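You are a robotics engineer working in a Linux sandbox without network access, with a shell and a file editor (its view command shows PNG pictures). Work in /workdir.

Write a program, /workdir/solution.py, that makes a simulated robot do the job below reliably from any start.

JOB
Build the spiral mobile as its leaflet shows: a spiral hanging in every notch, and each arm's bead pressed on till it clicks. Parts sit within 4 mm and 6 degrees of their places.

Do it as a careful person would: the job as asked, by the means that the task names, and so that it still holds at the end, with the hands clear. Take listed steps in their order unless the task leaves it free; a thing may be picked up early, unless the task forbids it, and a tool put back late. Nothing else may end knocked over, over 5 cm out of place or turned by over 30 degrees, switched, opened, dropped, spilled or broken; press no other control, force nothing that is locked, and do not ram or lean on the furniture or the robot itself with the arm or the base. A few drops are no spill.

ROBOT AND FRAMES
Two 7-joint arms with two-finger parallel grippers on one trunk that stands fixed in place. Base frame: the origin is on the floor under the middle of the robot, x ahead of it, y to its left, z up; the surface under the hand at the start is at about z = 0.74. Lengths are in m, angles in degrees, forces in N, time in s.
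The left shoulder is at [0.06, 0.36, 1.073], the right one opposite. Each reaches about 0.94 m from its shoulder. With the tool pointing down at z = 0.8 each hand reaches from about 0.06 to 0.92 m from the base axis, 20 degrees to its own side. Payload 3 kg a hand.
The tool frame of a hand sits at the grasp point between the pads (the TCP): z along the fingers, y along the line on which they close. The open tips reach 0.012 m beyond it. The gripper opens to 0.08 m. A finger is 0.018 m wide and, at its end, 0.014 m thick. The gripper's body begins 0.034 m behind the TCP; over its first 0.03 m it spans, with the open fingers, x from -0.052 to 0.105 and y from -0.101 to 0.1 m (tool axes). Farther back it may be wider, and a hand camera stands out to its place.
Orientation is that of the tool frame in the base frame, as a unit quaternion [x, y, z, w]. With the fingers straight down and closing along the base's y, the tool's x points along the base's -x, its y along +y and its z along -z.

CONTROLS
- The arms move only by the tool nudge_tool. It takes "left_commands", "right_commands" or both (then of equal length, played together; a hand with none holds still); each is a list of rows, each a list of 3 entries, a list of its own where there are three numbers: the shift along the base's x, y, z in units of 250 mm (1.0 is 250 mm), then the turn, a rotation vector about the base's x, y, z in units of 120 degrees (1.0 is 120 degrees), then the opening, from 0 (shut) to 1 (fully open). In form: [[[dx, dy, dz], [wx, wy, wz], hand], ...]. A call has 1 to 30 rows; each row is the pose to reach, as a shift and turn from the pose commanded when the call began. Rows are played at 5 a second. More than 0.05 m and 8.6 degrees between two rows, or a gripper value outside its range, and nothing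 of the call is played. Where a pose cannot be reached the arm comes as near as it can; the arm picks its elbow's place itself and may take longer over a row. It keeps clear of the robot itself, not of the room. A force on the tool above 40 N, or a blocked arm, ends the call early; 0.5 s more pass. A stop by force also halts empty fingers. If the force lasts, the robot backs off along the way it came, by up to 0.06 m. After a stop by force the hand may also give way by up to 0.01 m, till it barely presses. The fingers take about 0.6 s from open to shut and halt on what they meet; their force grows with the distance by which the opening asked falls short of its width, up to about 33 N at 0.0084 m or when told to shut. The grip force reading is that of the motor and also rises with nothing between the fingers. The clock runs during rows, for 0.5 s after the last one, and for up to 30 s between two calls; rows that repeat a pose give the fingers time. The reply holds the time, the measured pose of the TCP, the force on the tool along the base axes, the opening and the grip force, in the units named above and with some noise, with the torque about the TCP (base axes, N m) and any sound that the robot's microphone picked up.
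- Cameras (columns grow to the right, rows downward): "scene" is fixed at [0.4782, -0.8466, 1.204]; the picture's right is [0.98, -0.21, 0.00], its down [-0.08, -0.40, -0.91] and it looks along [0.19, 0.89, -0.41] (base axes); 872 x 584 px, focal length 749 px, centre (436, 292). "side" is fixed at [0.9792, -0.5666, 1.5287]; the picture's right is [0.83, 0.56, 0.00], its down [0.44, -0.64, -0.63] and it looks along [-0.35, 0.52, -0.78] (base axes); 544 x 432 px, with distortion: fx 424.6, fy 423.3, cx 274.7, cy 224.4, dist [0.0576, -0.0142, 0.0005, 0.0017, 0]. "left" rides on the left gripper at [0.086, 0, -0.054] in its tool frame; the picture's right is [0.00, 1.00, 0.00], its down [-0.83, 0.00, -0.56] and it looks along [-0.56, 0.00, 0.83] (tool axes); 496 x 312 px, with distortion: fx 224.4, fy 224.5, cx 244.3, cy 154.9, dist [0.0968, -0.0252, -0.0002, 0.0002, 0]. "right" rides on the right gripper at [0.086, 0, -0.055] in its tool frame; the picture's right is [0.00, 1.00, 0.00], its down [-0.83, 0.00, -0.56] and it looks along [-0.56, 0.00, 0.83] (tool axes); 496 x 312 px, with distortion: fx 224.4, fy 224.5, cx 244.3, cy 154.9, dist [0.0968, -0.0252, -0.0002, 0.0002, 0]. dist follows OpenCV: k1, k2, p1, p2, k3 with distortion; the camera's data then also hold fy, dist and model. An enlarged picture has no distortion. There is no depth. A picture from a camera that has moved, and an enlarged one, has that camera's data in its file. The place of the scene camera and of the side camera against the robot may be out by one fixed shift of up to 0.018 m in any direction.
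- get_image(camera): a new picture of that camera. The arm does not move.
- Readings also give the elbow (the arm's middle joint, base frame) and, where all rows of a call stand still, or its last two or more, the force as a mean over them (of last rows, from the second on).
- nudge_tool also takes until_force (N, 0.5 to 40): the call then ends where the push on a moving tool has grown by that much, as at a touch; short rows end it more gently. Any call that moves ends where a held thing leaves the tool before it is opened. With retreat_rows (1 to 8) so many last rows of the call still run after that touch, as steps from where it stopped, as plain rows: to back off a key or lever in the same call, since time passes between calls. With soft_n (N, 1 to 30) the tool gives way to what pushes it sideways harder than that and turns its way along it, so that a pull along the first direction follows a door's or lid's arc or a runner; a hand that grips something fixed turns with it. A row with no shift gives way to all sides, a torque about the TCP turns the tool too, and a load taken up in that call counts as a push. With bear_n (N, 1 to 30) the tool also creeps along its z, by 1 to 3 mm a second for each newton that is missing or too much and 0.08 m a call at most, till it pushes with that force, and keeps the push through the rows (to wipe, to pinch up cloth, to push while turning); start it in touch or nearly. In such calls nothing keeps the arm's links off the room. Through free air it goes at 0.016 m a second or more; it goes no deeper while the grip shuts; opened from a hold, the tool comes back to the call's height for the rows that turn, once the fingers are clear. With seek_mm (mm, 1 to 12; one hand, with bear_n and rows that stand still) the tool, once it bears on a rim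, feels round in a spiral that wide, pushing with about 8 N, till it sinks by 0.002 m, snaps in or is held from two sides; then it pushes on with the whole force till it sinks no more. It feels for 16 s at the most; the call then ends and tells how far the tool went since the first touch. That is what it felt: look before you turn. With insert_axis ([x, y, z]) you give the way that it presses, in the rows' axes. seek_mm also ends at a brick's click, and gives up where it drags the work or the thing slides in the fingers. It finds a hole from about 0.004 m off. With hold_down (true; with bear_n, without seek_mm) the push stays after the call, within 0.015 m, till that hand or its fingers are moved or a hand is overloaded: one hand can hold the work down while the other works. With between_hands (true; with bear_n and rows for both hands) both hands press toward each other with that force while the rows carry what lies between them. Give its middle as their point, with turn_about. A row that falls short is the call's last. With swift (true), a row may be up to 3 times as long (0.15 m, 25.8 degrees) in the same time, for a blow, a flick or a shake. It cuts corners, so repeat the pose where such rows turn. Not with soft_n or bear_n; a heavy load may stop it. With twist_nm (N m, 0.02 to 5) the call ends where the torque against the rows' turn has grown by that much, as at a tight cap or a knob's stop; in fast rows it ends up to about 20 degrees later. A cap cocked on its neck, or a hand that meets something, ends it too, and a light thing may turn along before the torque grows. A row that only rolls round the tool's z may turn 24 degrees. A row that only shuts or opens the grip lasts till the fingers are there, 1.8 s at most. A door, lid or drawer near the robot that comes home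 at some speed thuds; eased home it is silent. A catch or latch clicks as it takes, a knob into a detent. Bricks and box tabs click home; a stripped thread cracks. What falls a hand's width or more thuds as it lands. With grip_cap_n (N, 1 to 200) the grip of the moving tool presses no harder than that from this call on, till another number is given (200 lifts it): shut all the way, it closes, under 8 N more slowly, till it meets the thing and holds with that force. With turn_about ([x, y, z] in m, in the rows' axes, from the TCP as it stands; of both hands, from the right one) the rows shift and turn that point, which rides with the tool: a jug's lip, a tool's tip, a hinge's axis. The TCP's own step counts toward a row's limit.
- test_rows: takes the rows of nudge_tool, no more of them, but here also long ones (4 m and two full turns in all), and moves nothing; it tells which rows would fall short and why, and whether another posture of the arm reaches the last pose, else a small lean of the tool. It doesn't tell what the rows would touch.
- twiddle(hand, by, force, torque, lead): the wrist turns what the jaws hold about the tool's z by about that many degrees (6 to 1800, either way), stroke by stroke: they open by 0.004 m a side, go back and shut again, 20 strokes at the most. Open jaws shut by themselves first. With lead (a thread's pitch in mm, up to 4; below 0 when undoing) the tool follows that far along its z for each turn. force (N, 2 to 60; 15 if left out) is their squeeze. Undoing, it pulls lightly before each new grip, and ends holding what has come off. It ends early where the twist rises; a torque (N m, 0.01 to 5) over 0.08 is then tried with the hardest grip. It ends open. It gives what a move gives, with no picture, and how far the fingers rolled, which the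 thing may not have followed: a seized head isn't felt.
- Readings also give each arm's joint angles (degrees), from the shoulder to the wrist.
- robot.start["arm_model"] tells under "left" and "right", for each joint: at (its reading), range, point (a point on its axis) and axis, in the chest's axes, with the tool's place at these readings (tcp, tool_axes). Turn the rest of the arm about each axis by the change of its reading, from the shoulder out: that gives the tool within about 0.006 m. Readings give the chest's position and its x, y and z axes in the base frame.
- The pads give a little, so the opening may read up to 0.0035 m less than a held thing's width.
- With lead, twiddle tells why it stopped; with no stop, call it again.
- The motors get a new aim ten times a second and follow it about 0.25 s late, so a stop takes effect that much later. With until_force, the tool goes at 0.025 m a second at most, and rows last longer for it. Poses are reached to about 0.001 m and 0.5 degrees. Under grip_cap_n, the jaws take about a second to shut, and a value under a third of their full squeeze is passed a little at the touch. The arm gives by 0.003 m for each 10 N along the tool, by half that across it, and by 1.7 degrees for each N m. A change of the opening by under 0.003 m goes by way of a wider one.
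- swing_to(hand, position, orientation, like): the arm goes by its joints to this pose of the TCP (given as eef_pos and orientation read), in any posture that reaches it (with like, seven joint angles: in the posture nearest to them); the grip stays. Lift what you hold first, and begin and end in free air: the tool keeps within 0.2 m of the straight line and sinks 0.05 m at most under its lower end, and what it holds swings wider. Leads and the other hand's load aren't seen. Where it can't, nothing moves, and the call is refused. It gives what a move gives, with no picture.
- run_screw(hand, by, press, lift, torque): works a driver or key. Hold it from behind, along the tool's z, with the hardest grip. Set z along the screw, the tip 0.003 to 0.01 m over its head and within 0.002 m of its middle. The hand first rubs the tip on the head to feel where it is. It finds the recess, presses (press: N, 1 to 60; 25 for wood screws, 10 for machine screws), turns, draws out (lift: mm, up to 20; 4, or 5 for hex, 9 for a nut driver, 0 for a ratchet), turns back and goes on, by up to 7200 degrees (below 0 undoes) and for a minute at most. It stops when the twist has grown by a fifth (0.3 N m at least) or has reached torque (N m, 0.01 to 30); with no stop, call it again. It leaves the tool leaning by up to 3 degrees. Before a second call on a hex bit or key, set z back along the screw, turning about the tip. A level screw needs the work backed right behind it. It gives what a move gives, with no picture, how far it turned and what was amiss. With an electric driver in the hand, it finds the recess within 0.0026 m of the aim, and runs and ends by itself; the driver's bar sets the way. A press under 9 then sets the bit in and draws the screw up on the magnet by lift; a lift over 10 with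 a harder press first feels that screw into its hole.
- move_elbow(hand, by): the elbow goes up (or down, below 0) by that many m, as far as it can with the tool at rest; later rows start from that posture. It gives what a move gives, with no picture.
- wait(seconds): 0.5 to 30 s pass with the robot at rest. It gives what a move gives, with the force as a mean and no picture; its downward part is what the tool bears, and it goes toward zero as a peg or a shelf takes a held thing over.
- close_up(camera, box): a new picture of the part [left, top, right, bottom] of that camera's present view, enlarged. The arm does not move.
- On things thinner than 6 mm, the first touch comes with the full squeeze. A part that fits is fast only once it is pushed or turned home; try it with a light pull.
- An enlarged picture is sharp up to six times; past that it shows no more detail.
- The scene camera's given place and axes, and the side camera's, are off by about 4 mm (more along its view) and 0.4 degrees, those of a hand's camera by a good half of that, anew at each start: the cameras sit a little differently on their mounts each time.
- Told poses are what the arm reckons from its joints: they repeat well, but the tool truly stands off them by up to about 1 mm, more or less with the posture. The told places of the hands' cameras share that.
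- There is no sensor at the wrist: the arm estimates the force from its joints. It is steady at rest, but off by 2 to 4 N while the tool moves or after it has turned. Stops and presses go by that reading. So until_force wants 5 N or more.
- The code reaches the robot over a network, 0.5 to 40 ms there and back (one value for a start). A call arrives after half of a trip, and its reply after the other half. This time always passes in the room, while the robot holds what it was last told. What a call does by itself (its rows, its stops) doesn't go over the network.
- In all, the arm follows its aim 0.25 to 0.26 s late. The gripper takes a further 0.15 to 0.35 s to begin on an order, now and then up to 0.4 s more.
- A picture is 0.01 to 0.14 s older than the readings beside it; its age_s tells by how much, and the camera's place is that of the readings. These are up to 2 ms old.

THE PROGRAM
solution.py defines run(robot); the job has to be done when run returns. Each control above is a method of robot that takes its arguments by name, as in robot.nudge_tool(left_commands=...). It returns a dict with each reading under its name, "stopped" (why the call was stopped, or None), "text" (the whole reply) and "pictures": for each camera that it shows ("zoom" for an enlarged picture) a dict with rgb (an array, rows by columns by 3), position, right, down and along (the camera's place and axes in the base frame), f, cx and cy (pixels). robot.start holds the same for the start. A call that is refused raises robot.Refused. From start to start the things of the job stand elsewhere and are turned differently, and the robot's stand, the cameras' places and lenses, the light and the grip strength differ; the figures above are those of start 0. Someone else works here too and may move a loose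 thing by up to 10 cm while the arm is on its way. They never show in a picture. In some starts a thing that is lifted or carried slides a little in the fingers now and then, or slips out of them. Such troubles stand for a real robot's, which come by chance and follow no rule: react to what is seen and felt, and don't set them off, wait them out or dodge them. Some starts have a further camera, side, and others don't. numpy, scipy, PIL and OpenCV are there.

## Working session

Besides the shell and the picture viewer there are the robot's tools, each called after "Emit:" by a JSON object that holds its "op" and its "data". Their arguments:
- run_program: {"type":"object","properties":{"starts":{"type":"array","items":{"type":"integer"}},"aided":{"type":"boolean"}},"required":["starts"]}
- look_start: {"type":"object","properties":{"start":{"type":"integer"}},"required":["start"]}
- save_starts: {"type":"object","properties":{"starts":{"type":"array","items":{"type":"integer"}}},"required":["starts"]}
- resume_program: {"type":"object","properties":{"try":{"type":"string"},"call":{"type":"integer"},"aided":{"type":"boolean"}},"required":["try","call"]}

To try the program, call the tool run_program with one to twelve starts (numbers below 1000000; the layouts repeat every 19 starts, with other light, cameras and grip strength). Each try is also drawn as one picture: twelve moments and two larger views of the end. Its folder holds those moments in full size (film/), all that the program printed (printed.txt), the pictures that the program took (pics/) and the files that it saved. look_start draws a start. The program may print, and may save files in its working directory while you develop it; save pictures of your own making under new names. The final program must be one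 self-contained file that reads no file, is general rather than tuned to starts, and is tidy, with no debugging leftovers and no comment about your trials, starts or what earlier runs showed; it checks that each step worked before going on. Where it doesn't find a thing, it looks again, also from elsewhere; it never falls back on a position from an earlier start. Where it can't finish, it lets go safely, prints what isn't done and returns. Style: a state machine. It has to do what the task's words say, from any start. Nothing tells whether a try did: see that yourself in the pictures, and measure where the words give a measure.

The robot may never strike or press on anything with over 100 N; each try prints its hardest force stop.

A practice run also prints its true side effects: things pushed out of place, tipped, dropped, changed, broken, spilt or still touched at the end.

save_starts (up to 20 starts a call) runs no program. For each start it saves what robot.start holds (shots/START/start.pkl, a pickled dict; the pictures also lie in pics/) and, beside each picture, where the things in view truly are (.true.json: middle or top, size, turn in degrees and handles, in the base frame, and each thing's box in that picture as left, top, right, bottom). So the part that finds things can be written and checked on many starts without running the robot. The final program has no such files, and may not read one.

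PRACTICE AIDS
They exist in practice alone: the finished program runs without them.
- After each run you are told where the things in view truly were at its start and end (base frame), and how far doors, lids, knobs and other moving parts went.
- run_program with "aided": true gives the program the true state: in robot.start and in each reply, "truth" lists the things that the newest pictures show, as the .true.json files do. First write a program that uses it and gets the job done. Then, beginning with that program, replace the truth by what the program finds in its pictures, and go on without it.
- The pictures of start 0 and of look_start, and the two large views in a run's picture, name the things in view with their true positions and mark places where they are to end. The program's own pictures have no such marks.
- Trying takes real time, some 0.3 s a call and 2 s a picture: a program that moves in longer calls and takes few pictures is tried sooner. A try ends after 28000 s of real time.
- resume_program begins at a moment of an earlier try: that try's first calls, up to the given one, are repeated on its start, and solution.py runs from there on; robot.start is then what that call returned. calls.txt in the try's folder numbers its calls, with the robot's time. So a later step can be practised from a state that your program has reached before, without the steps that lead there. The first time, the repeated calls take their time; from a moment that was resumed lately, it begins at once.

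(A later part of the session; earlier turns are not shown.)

Emit:
{"op": "run_program", "data": {"starts": [22,29], "aided": true}}

```text
start 22: the program ran to its end; ended at 404 s after 297 calls; force stops 0; side effects: none; picture: runs/026_start22/film.png
truly, at the start (base frame, m): mobile foot middle [0.632, 0.024, 0.755], turned 100.0 degrees; mobile post middle [0.651, -0.119, 0.749], turned -111.0 degrees; mobile hub middle [0.495, -0.155, 0.762], turned 123.0 degrees; mobile arm middle [0.685, -0.224, 0.76], turned -76.0 degrees; mobile spiral middle [0.498, 0.151, 0.754], turned -82.0 degrees; mobile spiral middle [0.711, 0.299, 0.754], turned -86.0 degrees; mobile arm middle [0.693, -0.259, 0.76], turned -76.0 degrees; mobile spiral middle [0.689, 0.234, 0.754], turned -83.0 degrees; mobile spiral middle [0.493, 0.24, 0.754], turned -98.0 degrees; mobile arm middle [0.702, -0.294, 0.76], turned -76.0 degrees; mobile spiral middle [0.506, 0.315, 0.754], turned -88.0 degrees; mobile spiral middle [0.689, 0.154, 0.754], turned -89.0 degrees; mobile arm middle [0.711, -0.329, 0.76], turned -76.0 degrees; mobile spiral middle [0.745, 0.376, 0.754], turned -74.0 degrees; mobile spiral middle [0.542, 0.405, 0.754], turned -66.0 degrees; end bead middle [0.776, -0.087, 0.749], turned -46.0 degrees
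truly, at the end (base frame, m): mobile foot middle [0.632, 0.024, 0.755], turned 100.0 degrees; mobile post middle [0.68, -0.065, 0.749], turned -100.0 degrees; mobile hub middle [0.558, -0.069, 0.762], turned 87.0 degrees; mobile arm middle [0.685, -0.224, 0.76], turned -76.0 degrees; mobile spiral middle [0.497, 0.15, 0.754], turned -82.0 degrees; mobile spiral middle [0.71, 0.301, 0.754], turned -88.0 degrees; mobile arm middle [0.724, -0.169, 0.744], turned 70.0 degrees; mobile spiral middle [0.688, 0.245, 0.754], turned -84.0 degrees; mobile spiral middle [0.493, 0.24, 0.754], turned -98.0 degrees; mobile arm middle [0.702, -0.287, 0.763], turned 113.0 degrees; mobile spiral middle [0.506, 0.315, 0.754], turned -88.0 degrees; mobile spiral middle [0.689, 0.154, 0.754], turned -89.0 degrees; mobile arm middle [0.708, -0.361, 0.748], turned -141.0 degrees; mobile spiral middle [0.745, 0.376, 0.754], turned -74.0 degrees; mobile spiral middle [0.541, 0.405, 0.754], turned -66.0 degrees; end bead middle [0.807, -0.075, 0.749], turned -130.0 degrees

start 29: the program ran to its end; ended at 420 s after 306 calls; force stops 0; side effects: none; picture: runs/026_start29/film.png
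truly, at the start (base frame, m): mobile foot middle [0.794, -0.049, 0.755], turned 84.0 degrees; mobile post middle [0.779, -0.169, 0.749], turned -78.0 degrees; mobile hub middle [0.658, -0.322, 0.762], turned 20.0 degrees; mobile arm middle [0.809, -0.25, 0.76], turned -105.0 degrees; mobile spiral middle [0.612, 0.126, 0.754], turned -97.0 degrees; mobile spiral middle [0.814, 0.247, 0.754], turned -85.0 degrees; mobile arm middle [0.8, -0.285, 0.76], turned -105.0 degrees; mobile spiral middle [0.799, 0.186, 0.754], turned -90.0 degrees; mobile spiral middle [0.605, 0.201, 0.754], turned -91.0 degrees; mobile arm middle [0.791, -0.32, 0.76], turned -105.0 degrees; mobile spiral middle [0.644, 0.263, 0.754], turned -88.0 degrees; mobile spiral middle [0.807, 0.132, 0.754], turned -88.0 degrees; mobile arm middle [0.782, -0.355, 0.76], turned -105.0 degrees; mobile spiral middle [0.824, 0.336, 0.754], turned -102.0 degrees; mobile spiral middle [0.646, 0.359, 0.754], turned -70.0 degrees; end bead middle [0.68, -0.249, 0.749], turned 130.0 degrees
truly, at the end (base frame, m): mobile foot middle [0.794, -0.049, 0.755], turned 84.0 degrees; mobile post middle [0.792, -0.151, 0.749], turned -92.0 degrees; mobile hub middle [0.549, -0.167, 0.762], turned 160.0 degrees; mobile arm middle [0.809, -0.251, 0.76], turned -105.0 degrees; mobile spiral middle [0.612, 0.125, 0.754], turned -98.0 degrees; mobile spiral middle [0.814, 0.246, 0.754], turned -86.0 degrees; mobile arm middle [0.806, -0.3, 0.76], turned -2.0 degrees; mobile spiral middle [0.788, 0.208, 0.756], turned 13.0 degrees; mobile spiral middle [0.605, 0.201, 0.754], turned -91.0 degrees; mobile arm middle [0.791, -0.32, 0.76], turned -106.0 degrees; mobile spiral middle [0.662, 0.265, 0.754], turned 88.0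 degrees; mobile spiral middle [0.807, 0.131, 0.754], turned -87.0 degrees; mobile arm middle [0.845, -0.353, 0.757], turned 64.0 degrees; mobile spiral middle [0.812, 0.278, 0.756], turned -5.0 degrees; mobile spiral middle [0.646, 0.359, 0.754], turned -70.0 degrees; end bead middle [0.82, -0.228, 0.749], turned -79.0 degrees
```

```bash
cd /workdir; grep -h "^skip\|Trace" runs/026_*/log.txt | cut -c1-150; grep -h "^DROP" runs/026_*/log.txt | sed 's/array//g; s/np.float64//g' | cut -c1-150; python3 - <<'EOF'
import cv2,numpy as np,glob
F=sorted(glob.glob('runs/026_start22/drop*.jpg'))+sorted(glob.glob('runs/026_start29/drop*.jpg'))
ims=[cv2.resize(cv2.imread(f),(340,214),interpolation=cv2.INTER_AREA) for f in F]
while len(ims)%5: ims.append(ims[0]*0)
cv2.imwrite('/tmp/m.png',np.vstack([np.hstack(ims[i:i+5]) for i in range(0,len(ims),5)]))
EOF
```

```text
DROP 0 post 0.12 [ 0.6639 -0.0771  0.9185] [(([ 0.6688, -0.0667,  0.749 ]), 0.79)]
DROP 1 hub 0.0 [ 0.4937 -0.1557  0.8112] [(([ 0.4944, -0.1541,  0.762 ]), 0.96)]
DROP 2 arm 0.0 [ 0.7095 -0.3282  0.8101] [(([ 0.692 , -0.2577,  0.76  ]), (0.83)), (([ 0.7006, -0.2925,  0.76  ]), (0.88)), (([ 0.703 , -0.3631,  0.76
DROP 3 arm 0.12 [ 0.6877 -0.2138  0.9299] [(([ 0.6836, -0.2232,  0.76  ]), (0.84)), (([ 0.7006, -0.2928,  0.76  ]), (0.89)), (([ 0.7228, -0.1681,  0.7
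DROP 4 arm 0.0 [ 0.7013 -0.2929  0.8097] [(([ 0.6834, -0.223 ,  0.76  ]), (0.8)), (([ 0.702 , -0.2845,  0.76  ]), (0.85)), (([ 0.7025, -0.3625,  0.76 
DROP 5 green bead 0.0 [ 0.7767 -0.0862  0.7974] [(([ 0.8073, -0.0726,  0.747 ]), 0.85)]
DROP 6 blue bead 0.0 [0.5    0.0647 0.7972] [(([0.5015, 0.0711, 0.747 ]), 1.0)]
DROP 7 yellow bead 0.12 [ 0.6093 -0.1529  0.9168] [(([ 0.6321, -0.2   ,  0.747 ]), 1.0)]
DROP 8 purple bead 0.0 [0.7606 0.0484 0.7968] [(([0.7592, 0.0468, 0.747 ]), 1.0)]
DROP 9 purple spiral 0.0 [0.5419 0.4041 0.8029] [(([0.5409, 0.4041, 0.754 ]), 0.95)]
DROP 10 green spiral 0.0 [0.7113 0.2996 0.802 ] [(([0.709 , 0.2997, 0.754 ]), 0.91)]
DROP 11 orange spiral 0.0 [0.4975 0.1518 0.8016] [(([0.4958, 0.1503, 0.754 ]), 0.99)]
DROP 12 orange spiral 0.0 [0.6895 0.2345 0.8024] [(([0.691 , 0.2466, 0.754 ]), 0.31)]
DROP 13 hub 0.15 [ 0.5019 -0.1487  0.9624] []
DROP 0 hub 0.0 [ 0.6577 -0.322   0.8117] [(([ 0.6569, -0.3219,  0.762 ]), 1.0)]
DROP 1 post 0.12 [ 0.7762 -0.1632  0.9191] [(([ 0.7914, -0.1549,  0.749 ]), 1.0)]
DROP 2 arm 0.12 [ 0.7712 -0.3021  0.928 ] [(([ 0.8005, -0.285 ,  0.76  ]), (0.86)), (([ 0.8098, -0.2499,  0.76  ]), (0.54))]
DROP 3 arm 0.0 [ 0.7903 -0.3203  0.8104] [(([ 0.7907, -0.3209,  0.76  ]), (0.78)), (([ 0.8005, -0.2851,  0.76  ]), (0.6))]
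DROP 4 arm 0.0 [ 0.8004 -0.2856  0.8093] [(([ 0.791 , -0.3205,  0.76  ]), (0.5)), (([ 0.8068, -0.2999,  0.76  ]), (0.82))]
DROP 5 green bead 0.0 [ 0.6807 -0.2498  0.7977] [(([ 0.6806, -0.2495,  0.747 ]), 1.0)]
DROP 6 blue bead 0.0 [0.5449 0.0079 0.7975] [(([0.5475, 0.008 , 0.747 ]), 1.0)]
DROP 7 yellow bead 0.0 [ 0.6275 -0.0515  0.7972] [(([ 0.6297, -0.0511,  0.747 ]), 0.9)]
DROP 8 purple bead 0.0 [ 0.6856 -0.041   0.7968] [(([ 0.6878, -0.0415,  0.747 ]), 1.0)]
DROP 9 orange spiral 0.12 [0.8147 0.3034 0.9226] []
DROP 10 orange spiral 0.12 [0.7865 0.1411 0.9231] []
DROP 11 orange spiral 0.0 [0.6113 0.1254 0.8036] [(([0.611, 0.126, 0.754]), 0.94)]
DROP 12 orange spiral 0.12 [0.658  0.2071 0.923 ] [(([0.6111, 0.126 , 0.754 ]), 0.93)]
DROP 13 hub 0.15 [ 0.665  -0.2872  0.962 ] []
```

View /tmp/m.png

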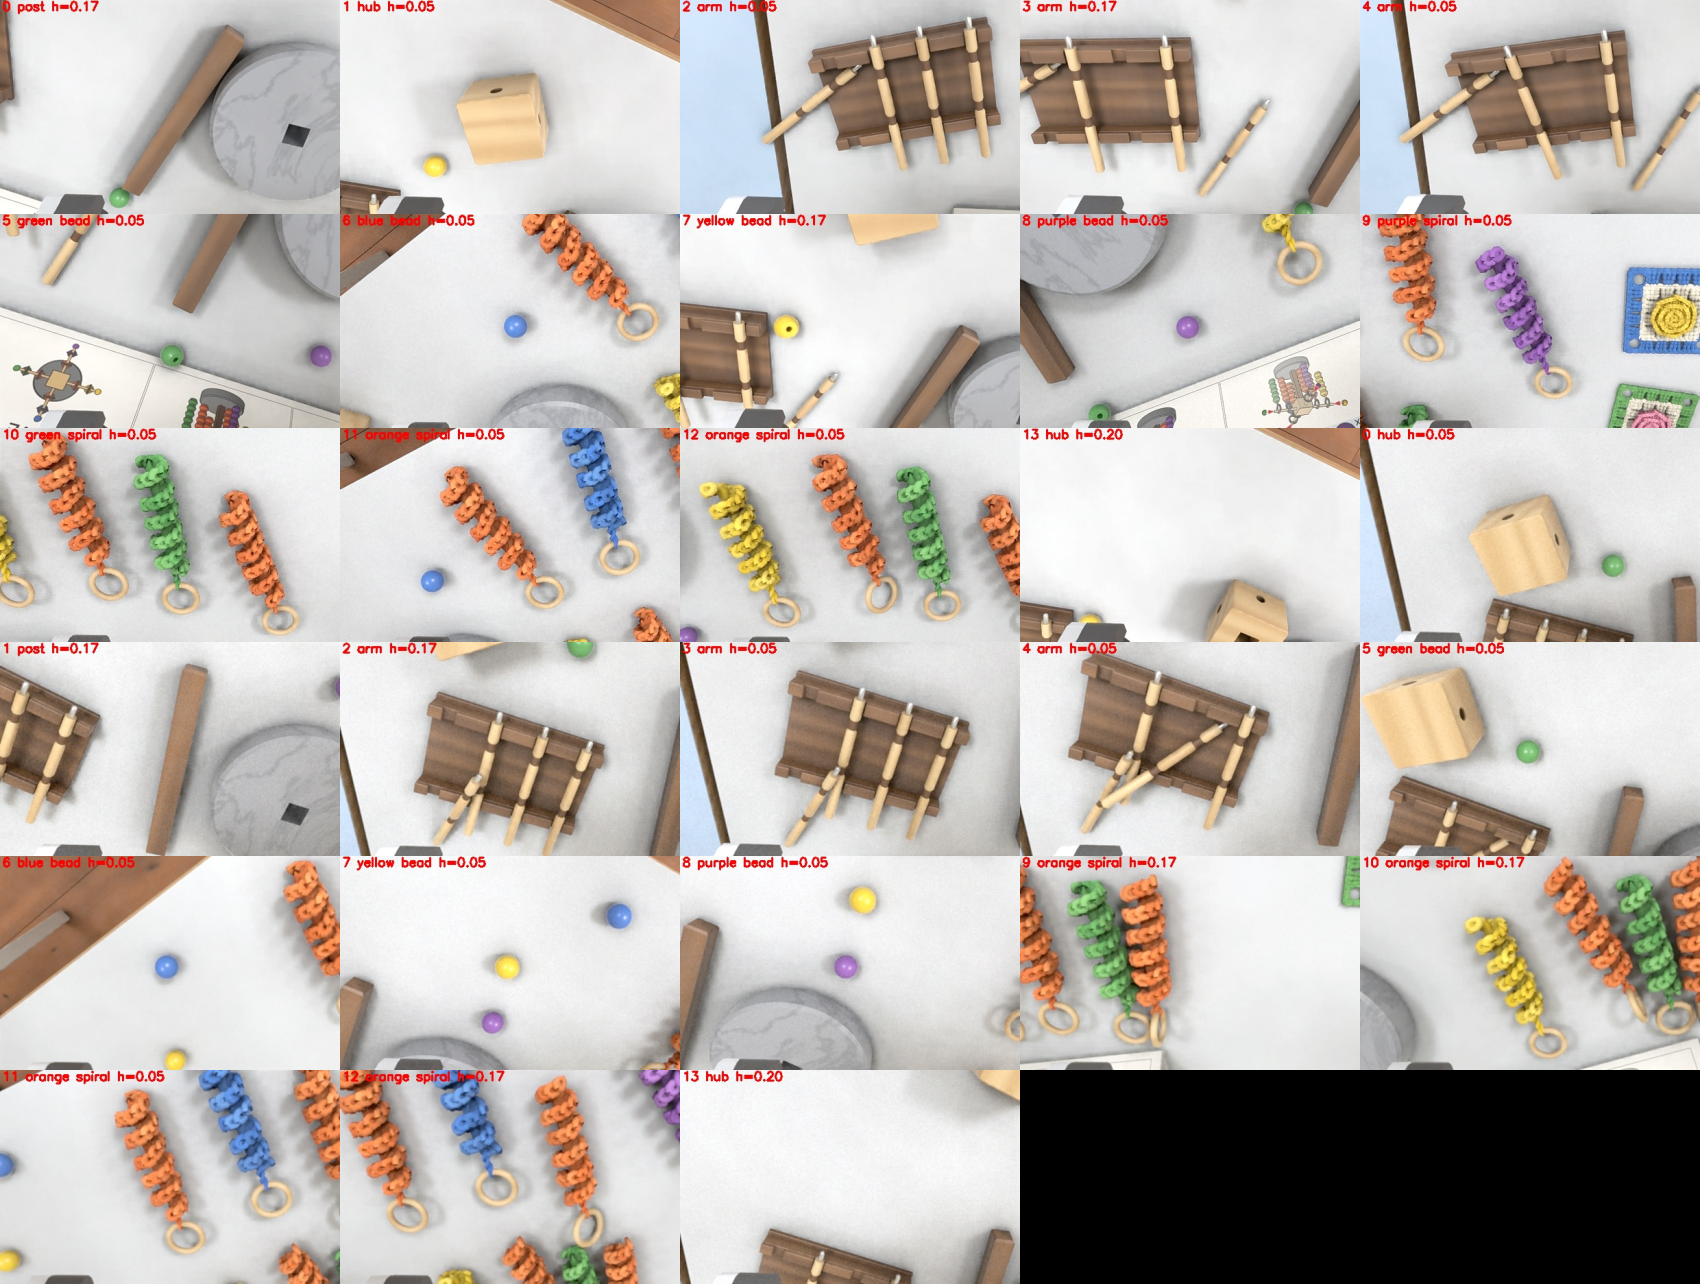

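```bash
cd /workdir; wc -l src/*.py; cat dev/dev.sh; cat dev/mk.sh; cat dev/sum.sh; nproc
```

```text
   113 src/a_head.py
   205 src/b_fit.py
   103 src/c_shapes.py
   229 src/d_find.py
   390 src/e_plan.py
   267 src/f_hand.py
    99 src/g_world.py
   375 src/h_work.py
   450 src/i_steps.py
  2231 total
#!/bin/bash
# dev.sh [python line appended]
cd /workdir; cat src/*.py dev/tail.py > solution.py; for l in "$@"; do echo "$l" >> solution.py; done; python3 -m py_compile solution.py; python3 -m pyflakes solution.py 2>/dev/null | head
#!/bin/bash
cd /workdir; cat "$@" > solution.py; python3 -m py_compile solution.py
#!/bin/bash
# sum.sh RUN : short digest of each start's log
for d in /workdir/runs/$1_start*; do echo "--- $(basename $d) $(grep 'end real' $d/log.txt) | $(grep ' place' $d/log.txt | head -1| cut -c1-70)"; grep "^!!\|Traceback\|Error" $d/log.txt | cut -c1-150 | uniq -c; echo "    rings: $(grep 'ring off' $d/log.txt | awk '{printf "%s ",$3}') relays: $(grep -c '== relay' $d/log.txt) seeks: $(grep -c ' seek<' $d/log.txt)"; done
2
```

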